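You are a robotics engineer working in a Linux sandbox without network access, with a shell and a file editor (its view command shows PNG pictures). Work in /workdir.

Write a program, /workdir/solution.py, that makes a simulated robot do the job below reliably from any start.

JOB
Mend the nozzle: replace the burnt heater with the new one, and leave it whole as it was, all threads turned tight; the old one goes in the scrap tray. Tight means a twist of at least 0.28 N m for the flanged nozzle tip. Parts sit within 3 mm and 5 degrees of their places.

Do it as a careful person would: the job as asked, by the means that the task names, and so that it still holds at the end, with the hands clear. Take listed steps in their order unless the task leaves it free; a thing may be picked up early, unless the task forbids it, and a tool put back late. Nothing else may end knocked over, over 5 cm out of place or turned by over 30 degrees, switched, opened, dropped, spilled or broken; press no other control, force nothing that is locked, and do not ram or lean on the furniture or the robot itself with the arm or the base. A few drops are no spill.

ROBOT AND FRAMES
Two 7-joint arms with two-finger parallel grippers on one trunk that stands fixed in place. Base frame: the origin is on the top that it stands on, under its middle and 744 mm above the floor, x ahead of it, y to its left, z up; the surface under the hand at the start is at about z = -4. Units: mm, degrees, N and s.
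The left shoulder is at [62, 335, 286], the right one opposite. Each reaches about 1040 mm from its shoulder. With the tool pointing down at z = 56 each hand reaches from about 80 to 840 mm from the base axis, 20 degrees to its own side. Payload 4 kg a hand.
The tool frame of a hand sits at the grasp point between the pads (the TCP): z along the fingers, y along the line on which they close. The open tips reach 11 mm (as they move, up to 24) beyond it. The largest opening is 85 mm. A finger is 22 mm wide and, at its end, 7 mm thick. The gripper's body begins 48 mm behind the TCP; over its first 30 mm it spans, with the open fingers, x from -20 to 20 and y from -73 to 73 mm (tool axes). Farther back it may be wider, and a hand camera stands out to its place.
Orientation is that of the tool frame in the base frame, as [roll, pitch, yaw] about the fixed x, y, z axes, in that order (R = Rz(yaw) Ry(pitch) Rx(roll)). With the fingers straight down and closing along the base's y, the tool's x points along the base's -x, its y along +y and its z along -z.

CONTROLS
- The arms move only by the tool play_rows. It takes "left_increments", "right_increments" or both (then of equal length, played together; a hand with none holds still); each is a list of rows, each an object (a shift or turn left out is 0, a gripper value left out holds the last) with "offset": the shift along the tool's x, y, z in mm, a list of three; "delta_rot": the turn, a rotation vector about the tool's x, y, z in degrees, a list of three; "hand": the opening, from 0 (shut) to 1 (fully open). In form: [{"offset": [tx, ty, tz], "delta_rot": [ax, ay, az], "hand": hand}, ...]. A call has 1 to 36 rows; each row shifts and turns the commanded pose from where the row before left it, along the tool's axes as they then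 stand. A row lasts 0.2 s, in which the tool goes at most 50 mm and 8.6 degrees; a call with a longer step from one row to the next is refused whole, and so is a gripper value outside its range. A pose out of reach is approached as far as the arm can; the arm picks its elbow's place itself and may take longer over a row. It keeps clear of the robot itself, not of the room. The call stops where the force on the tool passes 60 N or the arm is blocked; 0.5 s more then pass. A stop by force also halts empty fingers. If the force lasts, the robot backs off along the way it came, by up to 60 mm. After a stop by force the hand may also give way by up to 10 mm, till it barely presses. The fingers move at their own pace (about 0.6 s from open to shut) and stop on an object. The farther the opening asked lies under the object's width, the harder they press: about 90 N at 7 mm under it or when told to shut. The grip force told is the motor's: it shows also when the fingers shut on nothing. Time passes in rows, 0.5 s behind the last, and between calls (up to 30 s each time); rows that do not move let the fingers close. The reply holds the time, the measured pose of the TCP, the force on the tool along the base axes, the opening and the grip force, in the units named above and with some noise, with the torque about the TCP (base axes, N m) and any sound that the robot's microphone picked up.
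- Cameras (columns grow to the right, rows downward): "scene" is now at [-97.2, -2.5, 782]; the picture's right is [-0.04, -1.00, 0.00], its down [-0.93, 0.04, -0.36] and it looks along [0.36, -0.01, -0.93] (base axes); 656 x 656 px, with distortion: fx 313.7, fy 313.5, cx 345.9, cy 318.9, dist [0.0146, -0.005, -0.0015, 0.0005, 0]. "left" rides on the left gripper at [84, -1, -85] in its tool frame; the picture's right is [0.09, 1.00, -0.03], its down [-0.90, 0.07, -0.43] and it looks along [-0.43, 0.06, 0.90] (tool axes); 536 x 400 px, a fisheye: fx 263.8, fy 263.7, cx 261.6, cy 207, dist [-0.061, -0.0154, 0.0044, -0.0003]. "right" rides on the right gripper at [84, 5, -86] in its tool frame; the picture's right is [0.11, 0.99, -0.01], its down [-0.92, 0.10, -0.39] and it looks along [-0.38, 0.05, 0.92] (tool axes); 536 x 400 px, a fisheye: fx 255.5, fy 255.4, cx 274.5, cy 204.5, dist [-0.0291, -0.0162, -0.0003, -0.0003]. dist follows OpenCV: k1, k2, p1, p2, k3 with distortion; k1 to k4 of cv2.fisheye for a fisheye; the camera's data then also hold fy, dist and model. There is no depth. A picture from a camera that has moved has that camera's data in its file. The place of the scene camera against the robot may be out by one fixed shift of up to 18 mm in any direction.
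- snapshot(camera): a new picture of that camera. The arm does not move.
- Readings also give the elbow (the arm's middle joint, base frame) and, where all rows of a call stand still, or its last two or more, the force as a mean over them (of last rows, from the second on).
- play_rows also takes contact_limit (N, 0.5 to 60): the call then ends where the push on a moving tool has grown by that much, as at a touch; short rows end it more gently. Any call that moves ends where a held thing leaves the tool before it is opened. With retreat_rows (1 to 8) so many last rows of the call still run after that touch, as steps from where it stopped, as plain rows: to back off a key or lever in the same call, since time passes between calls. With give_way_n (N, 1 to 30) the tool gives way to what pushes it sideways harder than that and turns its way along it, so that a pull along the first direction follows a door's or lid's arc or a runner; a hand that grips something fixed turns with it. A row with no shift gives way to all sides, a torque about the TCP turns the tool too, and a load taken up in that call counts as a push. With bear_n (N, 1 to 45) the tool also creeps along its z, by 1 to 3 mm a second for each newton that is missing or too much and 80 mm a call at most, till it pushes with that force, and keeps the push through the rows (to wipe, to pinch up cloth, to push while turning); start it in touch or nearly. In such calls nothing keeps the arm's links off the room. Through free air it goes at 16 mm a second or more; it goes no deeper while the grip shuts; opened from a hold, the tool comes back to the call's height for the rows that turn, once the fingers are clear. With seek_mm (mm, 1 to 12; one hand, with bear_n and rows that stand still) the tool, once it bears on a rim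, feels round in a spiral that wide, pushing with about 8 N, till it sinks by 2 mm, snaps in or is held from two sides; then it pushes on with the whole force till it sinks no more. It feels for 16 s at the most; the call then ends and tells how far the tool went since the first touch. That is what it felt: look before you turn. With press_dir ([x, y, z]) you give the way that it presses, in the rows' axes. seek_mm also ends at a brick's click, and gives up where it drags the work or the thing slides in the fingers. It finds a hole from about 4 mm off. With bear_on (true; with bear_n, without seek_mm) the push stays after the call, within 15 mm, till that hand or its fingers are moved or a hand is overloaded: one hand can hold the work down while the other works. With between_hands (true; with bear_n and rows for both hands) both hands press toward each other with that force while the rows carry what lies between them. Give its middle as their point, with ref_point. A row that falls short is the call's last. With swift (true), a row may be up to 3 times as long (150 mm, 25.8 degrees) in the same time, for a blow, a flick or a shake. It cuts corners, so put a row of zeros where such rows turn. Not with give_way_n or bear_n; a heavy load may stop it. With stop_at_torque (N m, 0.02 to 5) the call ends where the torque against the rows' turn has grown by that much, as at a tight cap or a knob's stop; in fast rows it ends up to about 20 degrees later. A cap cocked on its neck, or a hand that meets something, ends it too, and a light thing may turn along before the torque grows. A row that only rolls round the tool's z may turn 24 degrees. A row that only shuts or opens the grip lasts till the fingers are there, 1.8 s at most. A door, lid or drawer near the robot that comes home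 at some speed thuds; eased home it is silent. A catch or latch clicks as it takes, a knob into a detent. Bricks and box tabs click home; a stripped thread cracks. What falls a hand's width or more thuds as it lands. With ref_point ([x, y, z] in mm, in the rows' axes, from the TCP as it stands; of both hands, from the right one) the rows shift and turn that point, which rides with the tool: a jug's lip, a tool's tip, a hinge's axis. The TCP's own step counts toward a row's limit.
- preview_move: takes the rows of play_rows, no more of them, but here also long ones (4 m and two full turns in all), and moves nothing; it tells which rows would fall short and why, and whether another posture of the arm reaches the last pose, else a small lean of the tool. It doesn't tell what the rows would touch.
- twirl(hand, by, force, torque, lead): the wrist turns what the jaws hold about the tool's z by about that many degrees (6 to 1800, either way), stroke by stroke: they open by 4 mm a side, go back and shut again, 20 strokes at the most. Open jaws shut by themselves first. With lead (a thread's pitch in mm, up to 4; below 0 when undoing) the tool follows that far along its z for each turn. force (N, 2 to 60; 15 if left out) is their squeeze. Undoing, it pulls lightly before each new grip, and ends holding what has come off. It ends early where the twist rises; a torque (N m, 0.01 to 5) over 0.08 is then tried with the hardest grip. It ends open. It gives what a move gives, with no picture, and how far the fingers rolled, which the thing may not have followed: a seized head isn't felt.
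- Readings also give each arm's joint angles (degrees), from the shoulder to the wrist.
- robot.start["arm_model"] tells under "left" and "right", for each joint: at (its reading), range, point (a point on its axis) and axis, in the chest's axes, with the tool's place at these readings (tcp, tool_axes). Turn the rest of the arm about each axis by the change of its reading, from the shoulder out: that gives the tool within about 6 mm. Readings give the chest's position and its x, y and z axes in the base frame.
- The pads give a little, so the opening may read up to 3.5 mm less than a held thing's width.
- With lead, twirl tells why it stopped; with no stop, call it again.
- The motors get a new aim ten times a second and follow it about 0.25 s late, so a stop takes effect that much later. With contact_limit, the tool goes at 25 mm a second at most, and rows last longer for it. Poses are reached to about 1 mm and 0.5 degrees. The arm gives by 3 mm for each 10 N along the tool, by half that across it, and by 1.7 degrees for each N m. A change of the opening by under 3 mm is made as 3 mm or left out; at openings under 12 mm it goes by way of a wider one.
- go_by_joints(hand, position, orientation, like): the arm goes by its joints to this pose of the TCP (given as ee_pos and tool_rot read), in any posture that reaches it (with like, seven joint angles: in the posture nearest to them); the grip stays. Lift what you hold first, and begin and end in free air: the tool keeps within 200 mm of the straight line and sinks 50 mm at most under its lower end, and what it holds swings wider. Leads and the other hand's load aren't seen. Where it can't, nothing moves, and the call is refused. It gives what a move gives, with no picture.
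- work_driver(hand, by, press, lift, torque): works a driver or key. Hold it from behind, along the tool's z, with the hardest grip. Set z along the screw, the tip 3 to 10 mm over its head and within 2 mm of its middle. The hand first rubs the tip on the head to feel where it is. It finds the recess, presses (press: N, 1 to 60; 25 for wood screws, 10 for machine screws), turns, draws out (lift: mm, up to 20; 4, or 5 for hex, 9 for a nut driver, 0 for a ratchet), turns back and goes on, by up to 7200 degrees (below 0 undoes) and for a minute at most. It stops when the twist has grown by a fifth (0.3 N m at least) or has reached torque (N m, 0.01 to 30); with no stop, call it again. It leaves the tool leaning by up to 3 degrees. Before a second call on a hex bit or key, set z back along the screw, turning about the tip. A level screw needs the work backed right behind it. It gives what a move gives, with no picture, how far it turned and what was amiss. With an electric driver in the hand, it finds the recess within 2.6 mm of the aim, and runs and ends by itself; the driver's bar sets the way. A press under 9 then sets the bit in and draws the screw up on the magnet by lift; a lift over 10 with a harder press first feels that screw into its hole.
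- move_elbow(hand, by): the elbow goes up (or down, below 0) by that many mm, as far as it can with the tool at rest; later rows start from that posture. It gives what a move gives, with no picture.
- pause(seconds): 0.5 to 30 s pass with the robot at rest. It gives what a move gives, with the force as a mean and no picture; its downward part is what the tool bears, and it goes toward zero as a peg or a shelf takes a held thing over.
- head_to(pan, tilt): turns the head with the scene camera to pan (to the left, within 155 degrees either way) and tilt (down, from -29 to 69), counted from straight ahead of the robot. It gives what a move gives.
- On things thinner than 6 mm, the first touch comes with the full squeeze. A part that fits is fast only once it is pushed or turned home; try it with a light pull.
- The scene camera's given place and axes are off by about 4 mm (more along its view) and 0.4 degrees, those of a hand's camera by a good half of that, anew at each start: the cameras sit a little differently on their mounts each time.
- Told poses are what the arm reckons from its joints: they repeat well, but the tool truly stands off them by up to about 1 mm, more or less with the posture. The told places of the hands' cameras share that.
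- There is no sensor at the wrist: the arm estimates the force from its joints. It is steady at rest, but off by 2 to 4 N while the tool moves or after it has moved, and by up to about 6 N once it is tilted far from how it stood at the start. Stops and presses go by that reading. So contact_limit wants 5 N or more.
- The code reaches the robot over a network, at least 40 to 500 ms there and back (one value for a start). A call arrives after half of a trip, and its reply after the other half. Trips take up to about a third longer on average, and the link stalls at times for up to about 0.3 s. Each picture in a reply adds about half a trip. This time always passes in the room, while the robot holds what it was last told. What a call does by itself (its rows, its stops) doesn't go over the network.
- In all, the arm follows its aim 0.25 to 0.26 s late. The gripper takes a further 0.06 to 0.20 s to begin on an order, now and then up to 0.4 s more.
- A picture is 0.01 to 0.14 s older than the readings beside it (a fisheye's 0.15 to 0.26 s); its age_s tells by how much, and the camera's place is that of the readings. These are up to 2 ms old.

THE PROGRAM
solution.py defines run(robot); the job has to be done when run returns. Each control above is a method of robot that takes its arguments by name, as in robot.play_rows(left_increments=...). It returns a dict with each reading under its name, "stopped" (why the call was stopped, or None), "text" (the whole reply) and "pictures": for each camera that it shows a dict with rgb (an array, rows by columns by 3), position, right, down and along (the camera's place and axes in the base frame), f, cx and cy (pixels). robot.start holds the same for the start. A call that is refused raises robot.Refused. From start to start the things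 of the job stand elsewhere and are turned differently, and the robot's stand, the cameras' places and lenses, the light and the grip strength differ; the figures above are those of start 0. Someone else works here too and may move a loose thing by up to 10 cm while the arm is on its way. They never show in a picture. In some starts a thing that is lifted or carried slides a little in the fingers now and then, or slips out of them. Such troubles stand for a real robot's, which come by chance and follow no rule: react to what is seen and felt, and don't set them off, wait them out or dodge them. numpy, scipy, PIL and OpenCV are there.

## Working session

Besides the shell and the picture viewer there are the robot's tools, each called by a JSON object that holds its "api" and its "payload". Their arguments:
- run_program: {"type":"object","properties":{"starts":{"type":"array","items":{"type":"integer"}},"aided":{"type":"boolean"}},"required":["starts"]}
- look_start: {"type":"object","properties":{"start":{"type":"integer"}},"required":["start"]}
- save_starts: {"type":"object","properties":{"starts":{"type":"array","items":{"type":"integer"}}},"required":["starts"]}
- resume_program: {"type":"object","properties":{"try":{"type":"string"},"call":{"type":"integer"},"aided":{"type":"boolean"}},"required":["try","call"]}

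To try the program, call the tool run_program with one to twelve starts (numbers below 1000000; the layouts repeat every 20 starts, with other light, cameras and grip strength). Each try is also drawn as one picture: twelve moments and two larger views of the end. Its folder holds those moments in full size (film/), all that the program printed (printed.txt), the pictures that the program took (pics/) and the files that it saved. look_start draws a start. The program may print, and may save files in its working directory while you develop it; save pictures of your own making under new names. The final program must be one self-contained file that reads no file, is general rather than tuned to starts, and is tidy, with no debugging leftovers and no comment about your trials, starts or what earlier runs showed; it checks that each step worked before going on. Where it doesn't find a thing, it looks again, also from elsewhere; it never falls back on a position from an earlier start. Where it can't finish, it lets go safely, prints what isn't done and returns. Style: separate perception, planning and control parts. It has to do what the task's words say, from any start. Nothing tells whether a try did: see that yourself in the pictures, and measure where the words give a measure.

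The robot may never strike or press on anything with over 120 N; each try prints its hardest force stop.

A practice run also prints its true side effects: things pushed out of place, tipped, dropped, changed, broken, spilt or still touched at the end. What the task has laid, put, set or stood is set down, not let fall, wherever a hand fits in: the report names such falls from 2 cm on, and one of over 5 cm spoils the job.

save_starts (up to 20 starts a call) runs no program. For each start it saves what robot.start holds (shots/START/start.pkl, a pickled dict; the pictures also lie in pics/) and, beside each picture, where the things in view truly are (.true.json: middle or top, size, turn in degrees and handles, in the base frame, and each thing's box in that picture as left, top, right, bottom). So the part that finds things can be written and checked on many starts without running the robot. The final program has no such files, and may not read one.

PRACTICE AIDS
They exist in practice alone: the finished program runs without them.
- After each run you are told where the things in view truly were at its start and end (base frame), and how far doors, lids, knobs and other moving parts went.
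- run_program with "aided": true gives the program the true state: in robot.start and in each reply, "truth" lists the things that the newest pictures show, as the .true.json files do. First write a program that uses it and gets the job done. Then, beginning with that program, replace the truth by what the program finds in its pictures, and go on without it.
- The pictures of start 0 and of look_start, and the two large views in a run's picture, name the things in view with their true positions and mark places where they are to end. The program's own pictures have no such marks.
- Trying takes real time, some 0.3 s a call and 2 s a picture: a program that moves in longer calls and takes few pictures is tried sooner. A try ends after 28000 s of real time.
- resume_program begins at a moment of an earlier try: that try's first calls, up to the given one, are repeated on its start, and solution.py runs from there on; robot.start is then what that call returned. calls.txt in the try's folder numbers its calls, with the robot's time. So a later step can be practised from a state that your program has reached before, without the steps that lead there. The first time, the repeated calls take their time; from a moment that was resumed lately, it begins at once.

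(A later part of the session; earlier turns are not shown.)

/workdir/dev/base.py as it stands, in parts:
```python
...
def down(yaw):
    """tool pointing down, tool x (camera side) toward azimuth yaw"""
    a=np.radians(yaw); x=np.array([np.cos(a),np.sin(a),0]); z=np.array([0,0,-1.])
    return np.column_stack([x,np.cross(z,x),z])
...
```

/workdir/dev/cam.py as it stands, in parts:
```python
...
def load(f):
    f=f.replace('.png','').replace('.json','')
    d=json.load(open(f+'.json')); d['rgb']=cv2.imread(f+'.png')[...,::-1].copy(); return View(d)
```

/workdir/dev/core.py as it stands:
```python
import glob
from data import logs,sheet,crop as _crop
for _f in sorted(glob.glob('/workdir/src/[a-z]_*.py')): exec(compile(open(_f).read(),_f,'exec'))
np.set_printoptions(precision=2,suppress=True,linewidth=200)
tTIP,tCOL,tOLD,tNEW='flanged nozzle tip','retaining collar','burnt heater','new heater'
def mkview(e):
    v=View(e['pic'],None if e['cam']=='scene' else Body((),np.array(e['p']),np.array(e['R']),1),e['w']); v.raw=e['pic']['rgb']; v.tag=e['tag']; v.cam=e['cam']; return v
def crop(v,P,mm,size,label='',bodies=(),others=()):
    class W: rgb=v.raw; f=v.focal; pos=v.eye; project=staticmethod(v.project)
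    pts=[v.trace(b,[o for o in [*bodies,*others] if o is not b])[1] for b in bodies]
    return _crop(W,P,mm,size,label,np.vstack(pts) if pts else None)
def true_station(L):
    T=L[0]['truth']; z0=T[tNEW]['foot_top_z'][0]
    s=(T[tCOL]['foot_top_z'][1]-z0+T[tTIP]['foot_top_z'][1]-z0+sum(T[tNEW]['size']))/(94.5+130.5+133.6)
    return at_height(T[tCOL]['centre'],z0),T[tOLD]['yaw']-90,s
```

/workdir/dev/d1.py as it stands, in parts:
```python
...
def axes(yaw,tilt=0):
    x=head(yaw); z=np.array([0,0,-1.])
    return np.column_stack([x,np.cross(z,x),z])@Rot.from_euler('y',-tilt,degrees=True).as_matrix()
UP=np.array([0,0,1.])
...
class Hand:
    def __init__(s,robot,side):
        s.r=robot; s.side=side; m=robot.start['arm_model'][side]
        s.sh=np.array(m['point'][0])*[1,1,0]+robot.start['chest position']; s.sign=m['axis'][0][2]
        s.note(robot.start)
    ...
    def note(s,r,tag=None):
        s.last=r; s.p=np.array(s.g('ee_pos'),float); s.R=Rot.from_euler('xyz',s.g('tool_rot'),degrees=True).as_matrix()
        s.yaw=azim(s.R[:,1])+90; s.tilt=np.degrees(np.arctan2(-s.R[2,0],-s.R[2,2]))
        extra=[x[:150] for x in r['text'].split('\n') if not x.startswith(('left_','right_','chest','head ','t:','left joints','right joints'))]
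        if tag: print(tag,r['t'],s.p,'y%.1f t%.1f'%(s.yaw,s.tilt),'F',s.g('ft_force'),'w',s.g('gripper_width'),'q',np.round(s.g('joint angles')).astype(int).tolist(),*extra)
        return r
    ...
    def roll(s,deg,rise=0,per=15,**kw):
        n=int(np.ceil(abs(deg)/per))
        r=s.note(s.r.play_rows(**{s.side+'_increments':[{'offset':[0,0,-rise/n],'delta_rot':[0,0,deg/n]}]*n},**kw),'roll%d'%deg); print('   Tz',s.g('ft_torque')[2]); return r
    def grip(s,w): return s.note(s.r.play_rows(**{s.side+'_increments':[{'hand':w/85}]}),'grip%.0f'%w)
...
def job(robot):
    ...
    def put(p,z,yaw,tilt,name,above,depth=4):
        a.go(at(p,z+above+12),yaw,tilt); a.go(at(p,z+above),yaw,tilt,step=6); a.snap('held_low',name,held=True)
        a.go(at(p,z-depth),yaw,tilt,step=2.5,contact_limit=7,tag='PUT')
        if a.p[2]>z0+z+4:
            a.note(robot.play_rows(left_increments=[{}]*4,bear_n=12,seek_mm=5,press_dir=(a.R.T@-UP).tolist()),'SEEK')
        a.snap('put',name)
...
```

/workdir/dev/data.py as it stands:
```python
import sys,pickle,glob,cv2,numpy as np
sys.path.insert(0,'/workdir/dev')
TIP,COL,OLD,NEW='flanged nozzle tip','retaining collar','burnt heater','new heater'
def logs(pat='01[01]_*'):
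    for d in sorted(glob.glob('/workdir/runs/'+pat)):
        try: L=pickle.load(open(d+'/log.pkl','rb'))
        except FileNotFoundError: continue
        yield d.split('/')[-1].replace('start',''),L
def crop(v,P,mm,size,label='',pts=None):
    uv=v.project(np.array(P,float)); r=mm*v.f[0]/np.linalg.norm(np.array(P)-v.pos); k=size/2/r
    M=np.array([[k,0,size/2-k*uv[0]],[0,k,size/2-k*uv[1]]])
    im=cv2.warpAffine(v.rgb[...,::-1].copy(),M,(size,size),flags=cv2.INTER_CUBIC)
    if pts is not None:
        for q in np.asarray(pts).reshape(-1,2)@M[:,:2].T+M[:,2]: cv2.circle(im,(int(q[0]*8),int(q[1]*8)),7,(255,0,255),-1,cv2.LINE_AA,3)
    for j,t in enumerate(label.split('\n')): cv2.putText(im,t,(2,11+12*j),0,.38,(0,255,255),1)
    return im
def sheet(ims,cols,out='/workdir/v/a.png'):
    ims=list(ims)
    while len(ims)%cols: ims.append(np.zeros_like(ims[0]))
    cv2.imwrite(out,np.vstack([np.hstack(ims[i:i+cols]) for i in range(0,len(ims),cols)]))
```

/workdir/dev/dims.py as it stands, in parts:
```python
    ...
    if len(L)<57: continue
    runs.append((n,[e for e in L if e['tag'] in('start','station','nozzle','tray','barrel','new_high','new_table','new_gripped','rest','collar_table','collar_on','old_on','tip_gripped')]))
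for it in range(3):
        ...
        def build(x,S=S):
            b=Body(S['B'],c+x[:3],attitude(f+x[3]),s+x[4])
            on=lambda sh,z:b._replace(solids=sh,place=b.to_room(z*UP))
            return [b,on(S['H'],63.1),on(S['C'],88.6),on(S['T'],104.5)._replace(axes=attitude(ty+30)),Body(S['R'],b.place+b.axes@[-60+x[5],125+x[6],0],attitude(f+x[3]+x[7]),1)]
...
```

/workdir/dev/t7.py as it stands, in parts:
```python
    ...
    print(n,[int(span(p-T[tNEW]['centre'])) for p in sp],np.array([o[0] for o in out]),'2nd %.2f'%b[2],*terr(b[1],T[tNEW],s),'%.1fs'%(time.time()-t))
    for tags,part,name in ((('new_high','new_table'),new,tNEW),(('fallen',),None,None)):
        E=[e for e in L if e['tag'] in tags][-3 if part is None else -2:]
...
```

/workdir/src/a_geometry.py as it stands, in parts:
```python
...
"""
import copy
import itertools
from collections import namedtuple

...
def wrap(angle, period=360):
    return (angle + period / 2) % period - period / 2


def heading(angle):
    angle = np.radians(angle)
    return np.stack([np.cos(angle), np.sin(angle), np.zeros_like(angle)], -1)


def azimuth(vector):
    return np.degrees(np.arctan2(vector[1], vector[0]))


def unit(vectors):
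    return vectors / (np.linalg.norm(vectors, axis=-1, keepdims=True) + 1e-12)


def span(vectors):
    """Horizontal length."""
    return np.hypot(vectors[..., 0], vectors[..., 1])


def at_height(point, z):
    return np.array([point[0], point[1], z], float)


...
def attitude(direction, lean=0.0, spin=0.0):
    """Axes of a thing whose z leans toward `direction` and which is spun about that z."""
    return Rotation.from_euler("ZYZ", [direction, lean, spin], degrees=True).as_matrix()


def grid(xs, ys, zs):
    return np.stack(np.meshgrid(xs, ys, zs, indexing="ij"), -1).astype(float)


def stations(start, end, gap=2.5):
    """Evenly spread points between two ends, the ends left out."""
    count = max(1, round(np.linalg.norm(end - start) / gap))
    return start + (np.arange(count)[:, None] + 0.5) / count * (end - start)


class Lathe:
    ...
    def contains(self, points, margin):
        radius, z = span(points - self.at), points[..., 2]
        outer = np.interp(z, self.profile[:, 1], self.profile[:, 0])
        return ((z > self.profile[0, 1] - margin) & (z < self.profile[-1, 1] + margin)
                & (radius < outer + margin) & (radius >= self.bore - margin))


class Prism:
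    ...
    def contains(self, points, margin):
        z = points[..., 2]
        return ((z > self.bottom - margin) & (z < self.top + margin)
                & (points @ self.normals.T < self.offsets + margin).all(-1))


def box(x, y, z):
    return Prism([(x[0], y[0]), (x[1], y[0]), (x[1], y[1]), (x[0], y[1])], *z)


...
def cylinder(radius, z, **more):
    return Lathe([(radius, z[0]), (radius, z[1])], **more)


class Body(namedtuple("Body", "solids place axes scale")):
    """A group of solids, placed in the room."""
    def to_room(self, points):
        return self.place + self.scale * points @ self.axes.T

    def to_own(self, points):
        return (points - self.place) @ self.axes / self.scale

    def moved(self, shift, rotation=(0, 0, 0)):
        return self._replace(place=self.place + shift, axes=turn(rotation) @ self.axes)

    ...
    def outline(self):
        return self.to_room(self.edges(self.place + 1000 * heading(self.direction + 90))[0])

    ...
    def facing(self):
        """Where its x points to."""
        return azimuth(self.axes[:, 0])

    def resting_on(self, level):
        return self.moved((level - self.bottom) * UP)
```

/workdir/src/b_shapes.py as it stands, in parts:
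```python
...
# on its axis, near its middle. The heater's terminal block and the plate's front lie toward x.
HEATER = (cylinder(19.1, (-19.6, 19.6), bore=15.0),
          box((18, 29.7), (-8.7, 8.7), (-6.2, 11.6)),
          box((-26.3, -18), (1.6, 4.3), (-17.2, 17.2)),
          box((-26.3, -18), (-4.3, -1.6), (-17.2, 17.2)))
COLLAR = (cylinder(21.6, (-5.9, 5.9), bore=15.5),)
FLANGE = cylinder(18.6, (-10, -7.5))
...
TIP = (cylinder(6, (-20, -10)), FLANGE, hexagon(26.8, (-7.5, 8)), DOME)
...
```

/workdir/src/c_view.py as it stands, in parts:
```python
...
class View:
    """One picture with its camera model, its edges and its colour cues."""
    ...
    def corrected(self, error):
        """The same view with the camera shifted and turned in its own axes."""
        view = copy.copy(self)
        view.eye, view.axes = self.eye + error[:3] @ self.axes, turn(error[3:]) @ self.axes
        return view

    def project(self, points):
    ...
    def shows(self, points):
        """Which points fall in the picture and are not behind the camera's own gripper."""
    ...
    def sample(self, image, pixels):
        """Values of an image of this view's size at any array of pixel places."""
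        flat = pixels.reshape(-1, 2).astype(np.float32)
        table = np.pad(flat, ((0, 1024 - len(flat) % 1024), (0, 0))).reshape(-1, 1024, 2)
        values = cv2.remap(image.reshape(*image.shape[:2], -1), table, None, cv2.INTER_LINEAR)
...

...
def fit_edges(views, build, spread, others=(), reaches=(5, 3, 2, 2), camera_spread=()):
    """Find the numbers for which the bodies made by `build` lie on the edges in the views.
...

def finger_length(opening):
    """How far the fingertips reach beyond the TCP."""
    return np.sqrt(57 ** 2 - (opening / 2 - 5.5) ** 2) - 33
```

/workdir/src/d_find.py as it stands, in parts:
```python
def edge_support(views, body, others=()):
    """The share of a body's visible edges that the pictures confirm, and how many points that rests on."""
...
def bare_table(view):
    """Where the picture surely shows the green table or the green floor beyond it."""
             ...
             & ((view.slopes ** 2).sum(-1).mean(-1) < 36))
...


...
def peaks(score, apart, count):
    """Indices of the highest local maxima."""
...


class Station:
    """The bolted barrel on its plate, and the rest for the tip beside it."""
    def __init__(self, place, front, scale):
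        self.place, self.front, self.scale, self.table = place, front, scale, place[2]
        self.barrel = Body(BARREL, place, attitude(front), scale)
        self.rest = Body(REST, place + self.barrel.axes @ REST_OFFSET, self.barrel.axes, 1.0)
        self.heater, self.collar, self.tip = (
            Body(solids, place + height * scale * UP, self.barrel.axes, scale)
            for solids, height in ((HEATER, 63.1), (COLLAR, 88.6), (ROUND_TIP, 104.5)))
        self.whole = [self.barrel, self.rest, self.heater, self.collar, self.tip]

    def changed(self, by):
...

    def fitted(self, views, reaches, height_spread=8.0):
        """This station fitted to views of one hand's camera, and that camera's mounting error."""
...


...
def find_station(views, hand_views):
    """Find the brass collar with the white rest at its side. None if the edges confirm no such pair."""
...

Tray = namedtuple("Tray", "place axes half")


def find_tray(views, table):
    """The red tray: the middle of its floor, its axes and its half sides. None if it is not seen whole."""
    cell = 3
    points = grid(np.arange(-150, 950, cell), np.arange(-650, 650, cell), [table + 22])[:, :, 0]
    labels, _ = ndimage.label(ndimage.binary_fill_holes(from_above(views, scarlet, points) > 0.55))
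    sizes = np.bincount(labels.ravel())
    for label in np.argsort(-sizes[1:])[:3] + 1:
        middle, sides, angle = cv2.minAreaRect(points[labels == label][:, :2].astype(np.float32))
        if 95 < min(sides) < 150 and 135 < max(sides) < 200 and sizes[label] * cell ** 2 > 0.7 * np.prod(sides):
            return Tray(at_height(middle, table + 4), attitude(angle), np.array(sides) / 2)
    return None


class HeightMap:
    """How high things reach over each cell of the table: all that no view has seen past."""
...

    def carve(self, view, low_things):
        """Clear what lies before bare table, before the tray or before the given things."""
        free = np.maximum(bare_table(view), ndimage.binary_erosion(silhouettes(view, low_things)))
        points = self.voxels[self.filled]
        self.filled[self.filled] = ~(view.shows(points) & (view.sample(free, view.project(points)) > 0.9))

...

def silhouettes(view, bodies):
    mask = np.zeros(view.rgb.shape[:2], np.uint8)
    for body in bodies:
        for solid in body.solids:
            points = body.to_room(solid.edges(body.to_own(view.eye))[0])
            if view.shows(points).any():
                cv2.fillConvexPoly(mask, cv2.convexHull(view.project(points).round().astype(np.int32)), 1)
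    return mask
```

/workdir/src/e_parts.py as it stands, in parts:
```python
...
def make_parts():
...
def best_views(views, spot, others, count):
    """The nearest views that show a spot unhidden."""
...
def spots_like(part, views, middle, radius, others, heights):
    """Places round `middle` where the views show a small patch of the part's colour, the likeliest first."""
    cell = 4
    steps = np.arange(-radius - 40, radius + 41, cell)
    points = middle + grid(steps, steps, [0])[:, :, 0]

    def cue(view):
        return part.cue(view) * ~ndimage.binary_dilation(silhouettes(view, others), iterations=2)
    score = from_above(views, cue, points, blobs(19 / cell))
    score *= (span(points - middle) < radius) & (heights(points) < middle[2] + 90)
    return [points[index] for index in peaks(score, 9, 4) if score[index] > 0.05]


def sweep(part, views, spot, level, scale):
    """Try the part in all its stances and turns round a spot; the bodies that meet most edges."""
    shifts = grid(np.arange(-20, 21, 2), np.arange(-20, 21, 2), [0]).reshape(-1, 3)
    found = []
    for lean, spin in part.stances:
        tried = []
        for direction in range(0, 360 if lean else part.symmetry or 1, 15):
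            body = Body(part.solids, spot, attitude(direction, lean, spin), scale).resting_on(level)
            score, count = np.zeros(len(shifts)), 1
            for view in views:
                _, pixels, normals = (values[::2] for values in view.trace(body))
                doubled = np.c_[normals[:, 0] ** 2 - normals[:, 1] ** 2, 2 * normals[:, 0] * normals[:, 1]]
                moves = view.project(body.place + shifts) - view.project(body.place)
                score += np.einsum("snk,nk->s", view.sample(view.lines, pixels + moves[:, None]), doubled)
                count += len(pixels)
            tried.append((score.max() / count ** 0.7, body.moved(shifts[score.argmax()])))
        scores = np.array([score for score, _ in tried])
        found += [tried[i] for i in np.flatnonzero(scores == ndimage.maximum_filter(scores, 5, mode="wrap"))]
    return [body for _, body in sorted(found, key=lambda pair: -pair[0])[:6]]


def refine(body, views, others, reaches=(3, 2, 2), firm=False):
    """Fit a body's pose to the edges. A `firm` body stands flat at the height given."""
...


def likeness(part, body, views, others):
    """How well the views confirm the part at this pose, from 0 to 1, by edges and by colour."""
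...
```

```bash
cd /workdir && cat > dev/t8.py <<'E'
from core import *
ims=[]
for n,L in logs('011_start[15]'):
    c,f,s=true_station(L); T=L[0]['truth']
    st,err=Station(c,f,s).fitted([mkview(e) for e in L if e['tag'] in('station','nozzle')],(8,5,3,2,2),.05); print(s,st.scale,err); s=st.scale
    tip,col,old,new=make_parts(); part=new
    E=[e for e in L if e['tag']=='fallen'][-3:]; W=[mkview(e).corrected(err) for e in E]; tt=E[-1]['truth'][tNEW]; O=st.whole[:2]; print(tt)
    R=[refine(b,W,O) for b in sweep(part,W,np.array(tt['centre']),c[2],s)]; sc=np.array([likeness(part,b,W,O) for b in R]); o=np.argsort(-sc)
    for i in o: print(sc[i].round(2),R[i].place,Rotation.from_matrix(R[i].axes).as_euler('ZYZ',degrees=True),R[i].facing.round(1),(R[i].bottom-c[2]).round(1))
    for i in o[:2]: ims+=[crop(v,R[i].place,36,266,n,[R[i]]) for v in W]
sheet(ims,6)
E
python dev/t8.py
```

```text
0.9648633575013943 0.9519764381442352 [-0.02 -0.62 -2.23  0.18 -0.17  0.08]
{'name': 'new heater', 'centre': [417.0, 248.0, 10.0], 'size': [37.0, 54.0, 38.0], 'yaw': 80.0, 'tilt': 0, 'foot_top_z': [-9.0, 29.0]}
0.57 [415.07 247.86   8.46] [ 162.87    0.87 -173.16] -10.3 -1.5
0.56 [414.96 247.82   8.71] [-24.12 179.07 166.34] -10.5 -1.2
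0.46 [414.9  247.9    8.62] [165.46   0.49 -18.52] 146.9 -1.2
0.45 [414.96 247.86   8.55] [-20.09 179.29  12.5 ] 147.4 -1.3
0.44 [414.92 247.98   8.56] [-179.06    0.49   12.96] -166.1 -1.3
0.44 [414.93 247.93   8.56] [ -6.41 179.46 -20.88] -165.5 -1.3
0.9481316229782487 0.9457240030763243 [-1.06  4.57  1.52  0.19 -0.01 -0.04]
{'name': 'new heater', 'centre': [611.0, 106.0, 17.0], 'size': [37.0, 53.0, 37.0], 'yaw': 144.0, 'tilt': 90, 'foot_top_z': [-10.0, 44.0]}
0.56 [612.31 104.84  16.75] [54.52 91.02 70.59] 144.9 -0.6
0.56 [612.41 104.98  16.74] [-125.84   89.46  -70.41] 144.3 -0.5
0.38 [617.17 101.74  18.9 ] [-124.4    89.     83.89] -34.5 1.5
0.37 [617.15 101.74  18.94] [ 55.47  90.93 -83.66] -34.6 1.6
0.29 [618.58  99.94  16.65] [  48.15   91.21 -106.14] -41.5 -0.8
0.28 [622.07 105.66  16.85] [145.61  92.38 107.49] -125.1 -1.0
```

View /workdir/v/a.png

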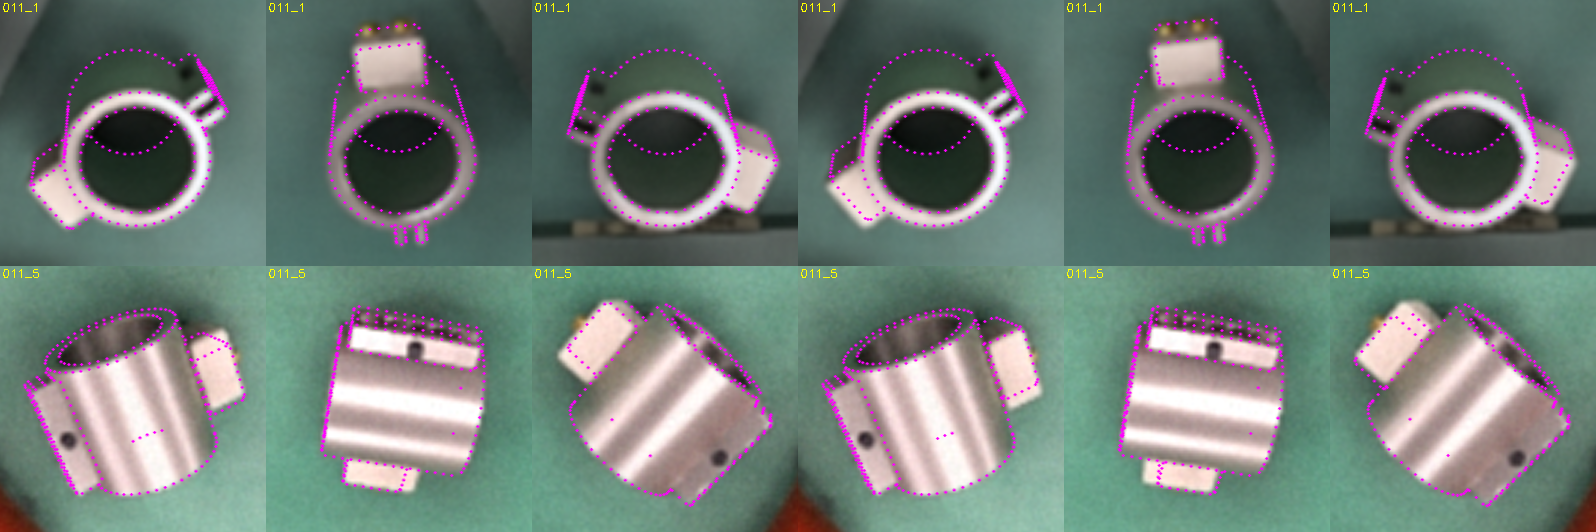

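```bash
cd /workdir && sed -i 's/box((18, 29.7), (-8.7, 8.7), (-6.2, 11.6))/box((18, 29.7), (-8.7, 8.7), (-9.8, 9.8))/' src/b_shapes.py && cat > dev/t9.py <<'E'
from core import *
acc={}
def add(key,v,b,P):
    if not v.shows(b.to_room(P)).all(): return
    acc.setdefault(key,[]).append(v.sample(np.asarray(v.raw,np.float32),v.project(b.to_room(P))))
g=np.arange(-26,26,.2)
for n,L in logs():
    c,f,s=true_station(L); T=L[0]['truth']
    st,err=Station(c,f,s).fitted([mkview(e) for e in L if e['tag'] in('station','nozzle')],(8,5,3,2,2),.05); s=st.scale
    for e in L:
        t=e['truth'].get(tNEW)
        if not t or e['cam']!='left' or e['tag']=='stopped': continue
        v=mkview(e).corrected(err); d=np.linalg.norm(v.eye-t['centre'])
        if d>(230 if t['tilt']==90 else 175) or t['tilt'] not in(0,90): continue
        A=attitude(t['yaw']-90) if t['tilt']==0 else attitude(54.5,90,70.5)
        b=Body(HEATER,t['centre']-2.3*A[:,0],A,s)
        if not v.shows(b.place[None])[0]: continue
        y=fit_edges([v],lambda y:[b.moved(y)],[2,2,1],reaches=(2,2,1.5)); b=b.moved(y)
        eye=unit(b.to_own(v.eye))
        if t['tilt']==90: add('lying%d'%len(acc),v,b,grid(g,[8.7],-g)[:,0].transpose(1,0,2))
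        elif eye[0]>.35 and abs(eye[1])<.3: add('block',v,b,grid([29.7],g,-g)[0].transpose(1,0,2))
        elif eye[0]<-.5 and abs(eye[1])<.08: add('lugs',v,b,grid([-23],g,-g)[0].transpose(1,0,2))
ims=[]
for k,a in acc.items():
    im=np.mean(a,0)[...,::-1]; im=(255*(im/255)**.6).astype(np.uint8).copy(); cv2.putText(im,'%s %d'%(k,len(a)),(5,15),0,.5,(0,255,255),1); im[130,::4]=im[::4,130]=(255,0,255); ims.append(im)
sheet(ims,6)
E
python dev/t9.py
```

```text
(no output)
```

View /workdir/v/a.png

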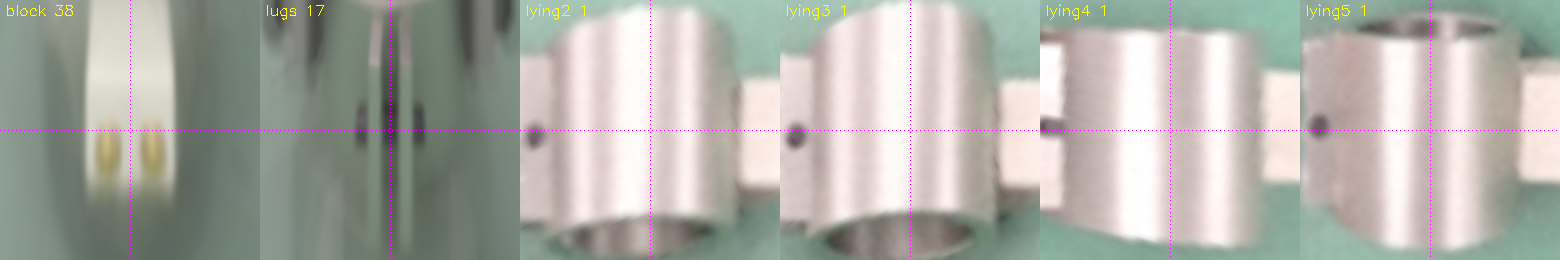

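```bash
cd /workdir && sed -i 's/(-9.8, 9.8))/(-10.8, 10.8))/' src/b_shapes.py && sed -i 's/heater = \[(0, 0), (180, 0).*/heater = [(0, 0), (90, 71), (90, 95), (90, 120)]/' src/e_parts.py && cat >> src/e_parts.py <<'E'


def find_in_hand(part, body, view):
    """Where a held part sits now: it can slide between the pads and swing about the line between them."""
    across, closing, along = view.pose.axes.T

    def slid(start, by):
        return start.moved(by[0] * across + by[1] * closing + by[2] * along, by[3] * closing)

    found = []
    for sideways, out in ((0, 0), (0, 3), (0, 6), (0, 10), (3, 0), (-3, 0), (4, 4), (-4, 4)):
        start = slid(body, (sideways, 0, out, 0))
        fitted = slid(start, fit_edges([view], lambda by: [slid(start, by)], [1, 0.5, 1.5, 2], reaches=(4, 3, 2, 2)))
        found.append((likeness(part, fitted, [view], []) - 0.004 * np.linalg.norm(fitted.place - body.place), fitted))
    return max(found, key=lambda pair: pair[0])
E
cat > dev/t10.py <<'E'
from core import *
import collections,pickle
S=collections.defaultdict(list)
def tbody(name,t,s):
    if name==tTIP: return Body(TIP,t['centre']-3*s*UP,attitude(t['yaw']+30),s)
    if name==tCOL: return Body(COLLAR,np.array(t['centre']),attitude(0),s)
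    return Body(HEATER,t['centre']-2.7*heading(t['yaw']-90),attitude(t['yaw']-90),s)
for n,L in logs():
    c,f,s=true_station(L); T=L[0]['truth']
    SV=[mkview(e) for e in L if e['tag'] in('station','nozzle')]
    st,err=Station(c,f,s).fitted(SV,(8,5,3,2,2),.05); S['station'].append([*(st.place-c)[:2],(st.scale-s)*100,st.front-f]); s=st.scale
    P=dict(zip((tTIP,tCOL,tOLD,tNEW),make_parts()))
    SV=[v.corrected(err) for v in SV]; O=st.whole[:4]
    sc=[edge_support(SV,st.tip._replace(solids=TIP,axes=attitude(a)),O)[0] for a in range(0,60,2)]
    S['hexphase'].append([wrap(np.argmax(ndimage.gaussian_filter1d(sc,1.5,mode='wrap'))*2-T[tTIP]['yaw']-30,60)])
    for e in L:
        if e['cam']!='left' or e['tag'] in('start','survey','station','stopped'): continue
        v=None
        for name,part in P.items():
            t=e['truth'].get(name)
            if not t or t['tilt']>6: continue
            b=tbody(name,t,s)
            if span(b.place-e['p'])>15: continue
            v=v or mkview(e).corrected(err)
            if e['tag'] in('held_low',):
                if abs(e['p'][2]-b.place[2]-17)>11: continue
                k,g=find_in_hand(part,b.moved([.4,.4,1.5]),v); d=(g.place-b.place)@v.pose.axes; tl=np.degrees(g.axes[:,2]@heading(azimuth(v.pose.axes[:,0])))
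                S['held '+name].append([*d,tl,t['tilt'],k])
            elif (e['tag'],name) in(('rest',tTIP),('collar_on',tCOL),('collar_table',tCOL),('old_on',tOLD),('tray',tOLD),('new_table',tNEW),('new_on',tNEW),('done',tTIP),('done',tNEW),('done',tCOL)):
                O=st.whole[:2]+([o for o in st.whole[2:] if abs(o.place[2]-b.place[2])>6] if e['tag']=='done' else [])
                g=refine(b,[v],O,firm=True); S[e['tag']+' '+name].append([*((g.place-b.place)@v.pose.axes)[:2],wrap(g.facing-b.facing),edge_support([v],g,O)[0],likeness(part,g,[v],O)])
        if e['tag']=='barrel':
            v=mkview(e).corrected(err)
            for name,b in((tOLD,st.heater),(tNEW,st.heater),(tCOL,st.collar),(tTIP,st.tip._replace(solids=TIP))):
                g=refine(b,[v],st.whole[:2]); S['absent '+name].append([edge_support([v],g,st.whole[:2])[0],likeness(P[name],g,[v],st.whole[:2])])
for k,a in sorted(S.items()): a=np.array(a); print('%30s'%k,len(a),'mean',a.mean(0),'min',a.min(0),'max',a.max(0))
E
time python dev/t10.py
```

```text
           absent burnt heater 13 mean [0.13 0.08] min [0.1  0.01] max [0.23 0.13]
     absent flanged nozzle tip 13 mean [0.12 0.12] min [0.08 0.07] max [0.16 0.16]
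             absent new heater 13 mean [0.13 0.13] min [0.1  0.06] max [0.23 0.23]
       absent retaining collar 13 mean [0.16 0.  ] min [0.12 0.  ] max [0.2  0.06]
    collar_on retaining collar 25 mean [ 1.02 -0.24  0.71  0.68  0.68] min [-0.39 -1.12 -0.04  0.62  0.62] max [1.74 0.54 1.35 0.74 0.74]
 collar_table retaining collar 24 mean [ 0.63 -0.21  0.74  0.69  0.69] min [-0.3  -0.88 -0.04  0.65  0.65] max [1.35 0.6  1.39 0.73 0.73]
       done flanged nozzle tip 10 mean [ 0.04 -0.27  0.07  0.57  0.55] min [-0.55 -1.05 -0.78  0.5   0.33] max [0.96 0.3  0.93 0.67 0.67]
               done new heater 10 mean [ 0.94 -0.43 -0.35  0.53  0.53] min [-0.68 -0.99 -0.72  0.47  0.47] max [1.6  0.19 0.21 0.6  0.6 ]
         done retaining collar 9 mean [ 0.33 -0.22  0.34  0.64  0.64] min [-0.86 -0.91 -0.04  0.58  0.58] max [1.63 0.33 0.54 0.68 0.68]
             held burnt heater 13 mean [0.31 0.08 0.86 0.6  0.38 0.56] min [-0.87 -0.84 -0.55 -0.4   0.    0.5 ] max [1.36 0.71 1.91 3.63 3.   0.61]
       held flanged nozzle tip 26 mean [-0.45 -0.03  0.64  0.17  0.15  0.29] min [-2.77 -0.8  -2.38 -1.52  0.   -0.01] max [3.79 0.78 3.28 1.73 1.   0.54]
               held new heater 10 mean [0.37 0.31 0.27 0.26 0.3  0.57] min [-0.68 -0.6  -1.05 -1.46  0.    0.24] max [1.71 1.22 1.4  0.86 2.   0.66]
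         held retaining collar 22 mean [-1.34 -0.1   3.06  2.17  0.23  0.62] min [-3.4  -0.57  1.76 -0.14  0.    0.57] max [-0.23  0.63  4.13  3.1   1.    0.67]
                      hexphase 16 mean [-0.06] min [-1.] max [1.]
             new_on new heater 10 mean [0.74 0.46 0.62 0.61 0.61] min [-0.54 -0.66 -1.06  0.58  0.58] max [2.2  1.76 5.76 0.65 0.65]
          new_table new heater 13 mean [0.65 0.57 0.44 0.62 0.61] min [-0.32 -0.41 -1.27  0.54  0.5 ] max [2.31 1.56 6.57 0.67 0.67]
           old_on burnt heater 13 mean [ 0.62  0.22 -0.02  0.55  0.55] min [-0.59 -1.35 -0.65  0.48  0.48] max [1.86 0.99 0.54 0.59 0.59]
       rest flanged nozzle tip 26 mean [-0.12  0.08  0.31  0.58  0.58] min [-1.14 -0.57 -1.19  0.51  0.51] max [0.9  0.77 2.13 0.64 0.64]
                       station 16 mean [-0.15 -0.46 -0.73  0.25] min [-0.71 -1.66 -1.64 -0.35] max [0.88 0.62 0.42 0.82]
             tray burnt heater 13 mean [ 0.59 -0.03  0.04  0.69  0.69] min [-0.24 -1.11 -0.83  0.61  0.61] max [1.45 0.85 0.6  0.73 0.73]
real	0m58.429s
user	0m57.949s
sys	0m0.548s
```

```bash
cd /workdir && sed -i 's/cylinder(21.6, (-5.9, 5.9), bore=15.5)/cylinder(21.2, (-5.9, 5.2), bore=15.3)/; s/cylinder(19.1, (-19.6, 19.6), bore=15.0)/cylinder(19.1, (-19.3, 19.3), bore=15.0)/' src/b_shapes.py && sed -i 's/likeness(part, fitted, \[view\], \[\]) - 0.004/edge_support([view], fitted)[0] - 0.004/' src/e_parts.py && python dev/t10.py | grep -E "held|collar|new_"; python - <<'E'
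import pickle
d=pickle.load(open('/workdir/shots/0/start.pkl','rb'))
print(d['arm_model']['left'])
E
grep -h -i -A3 "preview" runs/*/printed.txt | head -20; cat > solution.py <<'E'
import time
def run(robot):
    for rows in ([{'offset':[0,0,100]},{'delta_rot':[0,0,90]}],[{'offset':[0,0,100]},{'offset':[-600,0,0]},{'offset':[600,0,0]}],[{'offset':[400,-40,0]},{'offset':[0,0,330]}],[{'delta_rot':[0,0,90]}]*4,[{'offset':[0,0,10],'delta_rot':[0,1,-7]}]*36):
        t=time.time(); r=robot.preview_move(left_increments=rows); print(round(time.time()-t,2),r)
E
```

```text
       absent retaining collar 13 mean [0.17 0.01] min [0.11 0.  ] max [0.21 0.07]
    collar_on retaining collar 25 mean [ 0.79 -0.27 -0.46  0.7   0.7 ] min [-0.58 -0.95 -1.01  0.64  0.64] max [1.54 0.48 0.26 0.75 0.75]
 collar_table retaining collar 24 mean [ 0.5  -0.21 -0.43  0.73  0.73] min [-0.48 -0.89 -0.93  0.64  0.64] max [1.2  0.63 0.75 0.79 0.79]
         done retaining collar 9 mean [ 0.33 -0.21 -0.16  0.64  0.64] min [-0.56 -0.91 -0.36  0.57  0.57] max [1.4  0.37 0.14 0.68 0.68]
             held burnt heater 13 mean [0.14 0.06 0.74 0.33 0.38 0.56] min [-1.54 -0.8  -0.45 -0.67  0.    0.5 ] max [1.35 0.67 3.01 3.36 3.   0.61]
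       held flanged nozzle tip 26 mean [-2.15  0.02  2.    0.49  0.15  0.52] min [-4.99 -0.83 -0.03 -1.08  0.    0.44] max [-0.66  0.71  4.56  2.04  1.    0.62]
               held new heater 10 mean [ 0.21  0.29  0.12 -0.03  0.3   0.6 ] min [-0.8  -0.59 -1.27 -1.7   0.    0.55] max [1.65 1.18 1.45 0.62 2.   0.66]
         held retaining collar 22 mean [-0.24 -0.12  1.13  2.16  0.23  0.63] min [-1.82 -0.63 -0.83  1.3   0.    0.58] max [1.71 0.7  2.62 3.32 1.   0.69]
             new_on new heater 10 mean [0.56 0.44 0.62 0.61 0.61] min [-0.72 -0.71 -1.09  0.57  0.57] max [2.01 1.75 5.75 0.65 0.65]
          new_table new heater 13 mean [0.43 0.55 0.42 0.63 0.62] min [-0.61 -0.37 -1.36  0.54  0.5 ] max [2.11 1.56 6.52 0.69 0.69]
{'at': [27.42, 24.7, -13.33, 57.92, 5.59, 97.81, 141.25], 'range': [[-175.0, 175.0], [-126.0, 126.0], [-175.0, 175.0], [2.0, 145.0], [-175.0, 175.0], [-117.0, 117.0], [-175.0, 175.0]], 'point': [[60.0, 330.0, -128.3], [62.5, 334.8, 0.0], [143.4, 300.0, 191.2], [217.4, 254.6, 382.9], [374.3, 120.4, 412.3], [455.9, 54.5, 426.9], [456.1, 54.2, 259.5]], 'axis': [[0.0, 0.0, -1.0], [0.4605, 0.8877, 0.0], [0.3709, -0.1924, 0.9085], [0.634, 0.7673, -0.0963], [0.772, -0.6205, 0.1381], [0.6265, 0.7795, 0.0002], [0.0018, -0.0012, -1.0]], 'slides': [False, False, False, False, False, False, False], 'tcp': [456.4, 54.0, 117.4], 'tool_axes': [[-1.0, 0.0007, -0.0018], [0.0007, 1.0, -0.0012], [0.0018, -0.0012, -1.0]]}
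```

{"api": "run_program", "payload": {"starts": [0], "aided": true}}

```text
start 0: the program ran to its end; ended at 1 s after 5 calls; force stops 0; side effects: none; picture: runs/012_start0/film.png
truly, at the start (base frame, mm): new heater middle [2.0, -138.0, 16.0], turned -20.0 degrees; retaining collar middle [210.0, -49.0, 85.0], turned -85.0 degrees; flanged nozzle tip middle [210.0, -49.0, 104.0], turned 79.0 degrees; burnt heater middle [208.0, -49.0, 59.0], turned -85.0 degrees; scrap tray top [199.0, 145.0, 0.0], turned -87.0 degrees; oil can middle [375.0, -441.0, 89.0], turned -36.0 degrees; leaflet middle [518.0, -66.0, 137.0], turned -74.0 degrees
truly, at the end (base frame, mm): new heater middle [2.0, -138.0, 16.0], turned -20.0 degrees; retaining collar middle [210.0, -49.0, 85.0], turned -85.0 degrees; flanged nozzle tip middle [210.0, -49.0, 104.0], turned 79.0 degrees; burnt heater middle [208.0, -49.0, 59.0], turned -85.0 degrees; scrap tray top [199.0, 145.0, 0.0], turned -87.0 degrees; oil can middle [375.0, -441.0, 89.0], turned -36.0 degrees; leaflet middle [518.0, -66.0, 137.0], turned -74.0 degrees
-4.0, 278.0]}], 'pictures': {}}
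0.39 {'stopped': None, 'text': 'left hand would fall short: row 1, 2, 3 (row 1: joint 6, 7 at its end (1 is at the shoulder); short by 1.0 mm and 21.0 degrees; another posture of the arm reaches the last pose)', 'left hand would fall short': 'row 1, 2, 3 (row 1: joint 6, 7 at its end (1 is at the shoulder); short by 1.0 mm and 21.0 degrees; another posture of the arm reaches the last pose)', 'truth': [{'name': 'new heater', 'centre': [2.0, -138.0, 16.0], 'size': [38.0, 56.0, 39.0], 'yaw': -20.0, 'tilt': 0, 'foot_top_z': [-4.0, 36.0]}, {'name': 'retaining collar', 'centre': [210.0, -49.0, 85.0], 'size': [43.0, 43.0, 12.0], 'yaw': -85.0, 'tilt': 0, 'foot_top_z': [79.0, 91.0]}, {'name': 'flanged nozzle tip', 'centre': [210.0, -49.0, 104.0], 'size': [37.0, 37.0, 46.0], 'yaw': 79.0, 'tilt': 0, 'foot_top_z': [81.0, 127.0]}, {'name': 'burnt heater', 'centre': [208.0, -49.0, 59.0], 'size': [38.0, 56.0, 39.0], 'yaw': -85.0, 'tilt': 0, 'foot_top_z': [40.0, 79.0]}, {'name': 'scrap tray', 'top': [199.0, 145.0, 0.0], 'size': [156.0, 102.0], 'yaw': -87.0}, {'name': 'oil can', 'centre': [375.0, -441.0, 89.0], 'size': [186.0, 78.0, 186.0], 'yaw': -36.0, 'tilt': 0, 'foot_top_z': [-4.0, 182.0], 'handles': [[449.0, -495.0, 56.0]]}, {'name': 'leaflet', 'centre': [518.0, -66.0, 137.0], 'size': [445.0, 204.0, 281.0], 'yaw': -74.0, 'tilt': 0, 'foot_top_z': [-4.0, 278.0]}], 'pictures': {}}
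0.21 {'stopped': None, 'text': 'every row is in reach', 'every row is in reach': '', 'truth': [{'name': 'new heater', 'centre': [2.0, -138.0, 16.0], 'size': [38.0, 56.0, 39.0], 'yaw': -20.0, 'tilt': 0, 'foot_top_z': [-4.0, 36.0]}, {'name': 'retaining collar', 'centre': [210.0, -49.0, 85.0], 'size': [43.0, 43.0, 12.0], 'yaw': -85.0, 'tilt': 0, 'foot_top_z': [79.0, 91.0]}, {'name': 'flanged nozzle tip', 'centre': [210.0, -49.0, 104.0], 'size': [37.0, 37.0, 46.0], 'yaw': 79.0, 'tilt': 0, 'foot_top_z': [81.0, 127.0]}, {'name': 'burnt heater', 'centre': [208.0, -49.0, 59.0], 'size': [38.0, 56.0, 39.0], 'yaw': -85.0, 'tilt': 0, 'foot_top_z': [40.0, 79.0]}, {'name': 'scrap tray', 'top': [199.0, 145.0, 0.0], 'size': [156.0, 102.0], 'yaw': -87.0}, {'name': 'oil can', 'centre': [375.0, -441.0, 89.0], 'size': [186.0, 78.0, 186.0], 'yaw': -36.0, 'tilt': 0, 'foot_top_z': [-4.0, 182.0], 'handles': [[449.0, -495.0, 56.0]]}, {'name': 'leaflet', 'centre': [518.0, -66.0, 137.0], 'size': [445.0, 204.0, 281.0], 'yaw': -74.0, 'tilt': 0, 'foot_top_z': [-4.0, 278.0]}], 'pictures': {}}
```

```bash
cd /workdir && python - <<'E'
s=open('src/a_geometry.py').read()
s=s.rstrip('\n')+'''


class Pose(namedtuple("Pose", "place yaw tilt")):
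    """A hand's pose: the TCP, the side on which its camera is, and the wrist's lean to that side."""

    @property
    def axes(self):
        (ahead, left, _), (level, steep, _) = heading(self.yaw), heading(self.tilt)
        return np.array([[level * ahead, left, -steep * ahead],
                         [level * left, -ahead, -steep * left],
                         [-steep, 0, -level]])

    def to_room(self, points):
        return self.place + points @ self.axes.T

    def to_own(self, points):
        return (points - self.place) @ self.axes

    def raised(self, height):
        return self._replace(place=self.place + height * UP)

    def holding(self, body):
        """The body in the hand's own axes."""
        return body._replace(place=self.to_own(body.place), axes=self.axes.T @ body.axes)

    def carrying(self, held):
        """A body given in the hand's own axes, placed in the room."""
        return held._replace(place=self.to_room(held.place), axes=self.axes @ held.axes)

    def lean_of(self, body):
        """How far a body's top leans toward the camera's side."""
        return np.degrees(np.arctan2(body.axes[:, 2] @ heading(self.yaw), body.axes[2, 2]))


def finger_length(opening):
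    """How far the fingertips reach beyond the TCP."""
    return np.sqrt(57 ** 2 - (opening / 2 - 5.5) ** 2) - 33

'''
s=s.replace("import copy\n","import copy\nimport functools\n")
open('src/a_geometry.py','w').write(s)
s=open('src/c_view.py').read(); s=s[:s.index('\n\ndef finger_length')]; open('src/c_view.py','w').write(s)
s=open('src/d_find.py').read()
a=s.index('Tray = namedtuple'); b=s.index('def find_tray')
s=s[:a]+'''def tray_body(place, angle, sides):
    x, y = np.array(sides) / 2
    walls = [box(*plan, (0, 31)) for plan in (((-x, 5 - x), (-y, y)), ((x - 5, x), (-y, y)),
                                              ((-x, x), (-y, 5 - y)), ((-x, x), (y - 5, y)))]
    return Body((box((-x, x), (-y, y), (0, 4)), *walls), place, attitude(angle), 1.0)


'''+s[b:]
s=s.replace("Tray(at_height(middle, table + 4), attitude(angle), np.array(sides) / 2)","tray_body(at_height(middle, table), angle, np.array(sides) - 4)").replace("The red tray: the middle of its floor, its axes and its half sides. None if it is not seen whole.","The red tray, or None if it is not seen whole.")
a=s.index('    def carve(self'); b=s.index('def silhouettes')
s=s[:a]+'''    def carve(self, view):
        points = self.voxels[self.filled]
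        self.filled[self.filled] = ~(view.shows(points) & (view.sample(bare_table(view), view.project(points)) > 0.9))

    def forget(self, body):
        """Take out a thing whose true shape is known."""
        points = body.outline
        rim = cv2.convexHull(np.round((points[:, :2] - self.CORNER) / self.CELL).astype(np.int32)[:, ::-1].copy())
        under = cv2.fillConvexPoly(np.zeros(self.filled.shape[:2], np.uint8), rim, 1)
        self.filled[under > 0] &= self.levels > self.table + 165
        self.filled[ndimage.binary_dilation(under, iterations=3)] &= self.levels > points[:, 2].max() + 25

    def heights(self):
        """Few views reach the highest cells, so these count only where something lies under them."""
        kept = self.filled.copy()
        for k in np.flatnonzero(self.levels > self.table + 195):
            kept[:, :, k] &= ndimage.maximum_filter(kept[:, :, k - 2:k].any(2), 3)
        return np.where(kept, self.levels + 6, self.table).max(2).astype(np.float32)


class Relief:
    """Heights over the table on a fine grid."""

    CELL = 2

    def __init__(self, coarse, bodies, margin=0):
        fine = HeightMap.CELL // self.CELL
        self.corner = HeightMap.CORNER - (HeightMap.CELL - self.CELL) / 2
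        self.heights = np.kron(coarse, np.ones((fine, fine), np.float32))
        for body in bodies:
            for solid in body.solids:
                points = body._replace(solids=[solid]).outline
                rim = cv2.convexHull(self.cells(points)[:, ::-1].copy())
                under = cv2.fillConvexPoly(np.zeros(self.heights.shape, np.uint8), rim, 1)
                under = cv2.polylines(under, [rim], True, 1, 1 + 2 * margin // self.CELL) > 0
                self.heights[under] = np.maximum(self.heights[under], points[:, 2].max())

    def cells(self, points):
        cells = np.round((points[..., :2] - self.corner) / self.CELL).astype(np.int32)
        return np.clip(cells, 0, np.array(self.heights.shape, np.int32) - 1)

    def __call__(self, points):
        cells = self.cells(points)
        return self.heights[cells[..., 0], cells[..., 1]]


'''+s[b:]
open('src/d_find.py','w').write(s)
s=open('src/e_parts.py').read()
s=s.replace("np.arange(-20, 21, 2), np.arange(-20, 21, 2)","np.arange(-28, 29, 2), np.arange(-28, 29, 2)").replace("peaks(score, 9, 4)","peaks(score, 9, 6)")
s=s[:s.index('def find_in_hand')]+'''def find_in_hand(held, view, slides):
    """Where a held part sits now, in the hand's axes; it may have slid out by one of `slides` and swung."""
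    pose = view.pose

    def slid(start, by):
        return pose.carrying(start.moved(by[:3], (0, by[3], 0)))

    found = []
    for slide in slides:
        start = held.moved(slide * UP)
        body = slid(start, fit_edges([view], lambda by: [slid(start, by)], [0.3, 0.5, 1.5, 2], reaches=(4, 3, 2, 2)))
        found.append((edge_support([view], body)[0] - 0.004 * slide, pose.holding(body)))
    return max(found, key=lambda pair: pair[0])[1]
'''
open('src/e_parts.py','w').write(s)
E
cat > src/f_scene.py <<'E'


class Scene:
    """All that is known of the workplace."""

    SURE = 0.52
    LIKELY = 0.42

    def __init__(self, station, shoulders):
        self.station, self.tray = station, None
        self.tip, self.collar, self.old, self.new = self.parts = make_parts()
        self.tip.body, self.collar.body, self.old.body = station.tip, station.collar, station.heater
        self.map = HeightMap(station.table)
        posts = [cylinder(55, (0, 380), at=shoulder) for shoulder in shoulders]
        self.robot = Body((*posts, cylinder(58, (0, 120)), box((-190, 0), (-30, 30), (0, 700))),
                          np.zeros(3), np.eye(3), 1.0)

    def bodies(self, without=None):
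        loose = [part.body for part in self.parts if part is not without and part.body is not None]
        return [self.station.barrel, self.station.rest, *loose]

    def reliefs(self, without=None):
        """The heights of all things but one part: as they are, and with room to spare round them."""
        known = self.bodies(without) + ([self.tray] if self.tray else [])
        for body in self.bodies() + known[-1:]:
            self.map.forget(body)
        heights = self.map.heights()
        disc = cv2.getStructuringElement(cv2.MORPH_ELLIPSE, (7, 7))
        padded = np.maximum(cv2.dilate(heights, disc) - 20, cv2.dilate(heights, None))
        return Relief(heights, [*known, self.robot]), Relief(padded, [*known, self.robot], margin=3)

    def margin_in_tray(self, point):
        floor = self.tray.solids[0]
        return (floor.offsets - floor.normals @ self.tray.to_own(point)).min()

    def ground(self, point):
        """The height of what a part would lie on at this point."""
        barrel, rest = self.station.barrel, self.station.rest
        bases = [barrel._replace(solids=[PLATE]), rest] + ([self.tray] if self.tray else [])
        low = at_height(point, self.station.table + 2)
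        return self.station.table + max(base.solids[0].top * base.scale * base.contains(low) for base in bases)

    def perches(self, part):
        """The ways in which a part can sit on the barrel or in the rest."""
        station = self.station
        if part is self.tip:
            return [station.rested_tip, station.loose_tip]
        if part is self.collar:
            return [station.collar, station.collar.resting_on(station.heater.bottom)]
        return [station.heater]

    def settle(self, part, body, views):
        """Refine a guess; one that comes out nearly flat on the ground or a perch is made so."""
        others = self.bodies(part)
        body = refine(body, views, others)
        if body.lean > 90 and part is not self.tip:
            body = body._replace(axes=body.axes * [1, -1, -1])
        flat = body._replace(axes=attitude(body.facing))
        levels = [perch.bottom for perch in self.perches(part) if span(perch.place - body.place) < 3]
        for level in [*levels, self.ground(body.place)]:
            if body.lean < 4 and abs(flat.bottom - level) < 2:
                body = refine(flat.resting_on(level), views, others, (2, 2), firm=True)
                break
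        return likeness(part, body, views, others), body

    def confirm(self, part, views):
        """How well the views show the part about where it is thought to be, and its pose there."""
        body = part.body
        spins = {0: [0], 60: [0, -20, 20], 360: [0, -7, 7]}[part.symmetry]
        return max((self.settle(part, body.moved(0, spin * body.axes[:, 2]), views) for spin in spins),
                   key=lambda pair: pair[0])

    def search(self, part, views, middle, radius):
        """All sightings of the part round a place, as (likeness, body), the best first."""
        others, found = self.bodies(part), []
        middle = at_height(middle, self.station.table + {COLLAR: 12, TIP: 18, HEATER: 30}[part.solids])
        hiding = [body for body in others if body.solids is not BARREL] + [
            self.station.barrel._replace(solids=BARREL[3:])]
        places = [(spot, self.ground(spot), part.stances)
                  for spot in spots_like(part, views, middle, radius, hiding, self.reliefs(part)[0])]
        places += [(perch.place, perch.bottom, part.stances[:1]) for perch in self.perches(part)
                   if span(perch.place - middle) < radius
                   and not any(np.linalg.norm(other.place - perch.place) < 15 for other in others[2:])]
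        for spot, level, stances in places:
            near = best_views(views, spot, others, 3)
            fits = [self.settle(part, guess, near)
                    for guess in sweep(part, stances, near, spot, level, self.station.scale)] if near else []
            found += sorted(fits, key=lambda pair: -pair[0])[:1]
        return sorted(found, key=lambda pair: -pair[0])
E
sed -i 's/def sweep(part, views, spot, level, scale):/def sweep(part, stances, views, spot, level, scale):/; s/for lean, spin in part.stances:/for lean, spin in stances:/; s/Try the part in all its stances and turns/Try the part in these stances and in all turns/' src/e_parts.py
python - <<'E'
s=open('/workdir/src/d_find.py').read()
s=s.replace('''        self.whole = [''','''        self.loose_tip = self.tip._replace(solids=TIP).moved(4 * UP)
        self.rested_tip = self.loose_tip._replace(place=self.rest.place + (15.5 + 10 * scale) * UP)
        self.whole = [''')
open('/workdir/src/d_find.py','w').write(s)
E
cat > src/g_plan.py <<'E'


# ======================================================================================
# Planning
# ======================================================================================

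class Arm:
    """The reach of one arm with its elbow up."""

    UPPER, FORE, HAND = 420, 314, 310

    def __init__(self, shoulder):
        self.shoulder = shoulder

    def wrist(self, pose):
        return pose.place - self.HAND * pose.axes[:, 2]

    def bearing(self, pose):
        return azimuth(self.wrist(pose) - self.shoulder)

    def elbow(self, pose):
        line = self.wrist(pose) - self.shoulder
        length = np.clip(np.linalg.norm(line), 200, self.UPPER + self.FORE - 1)
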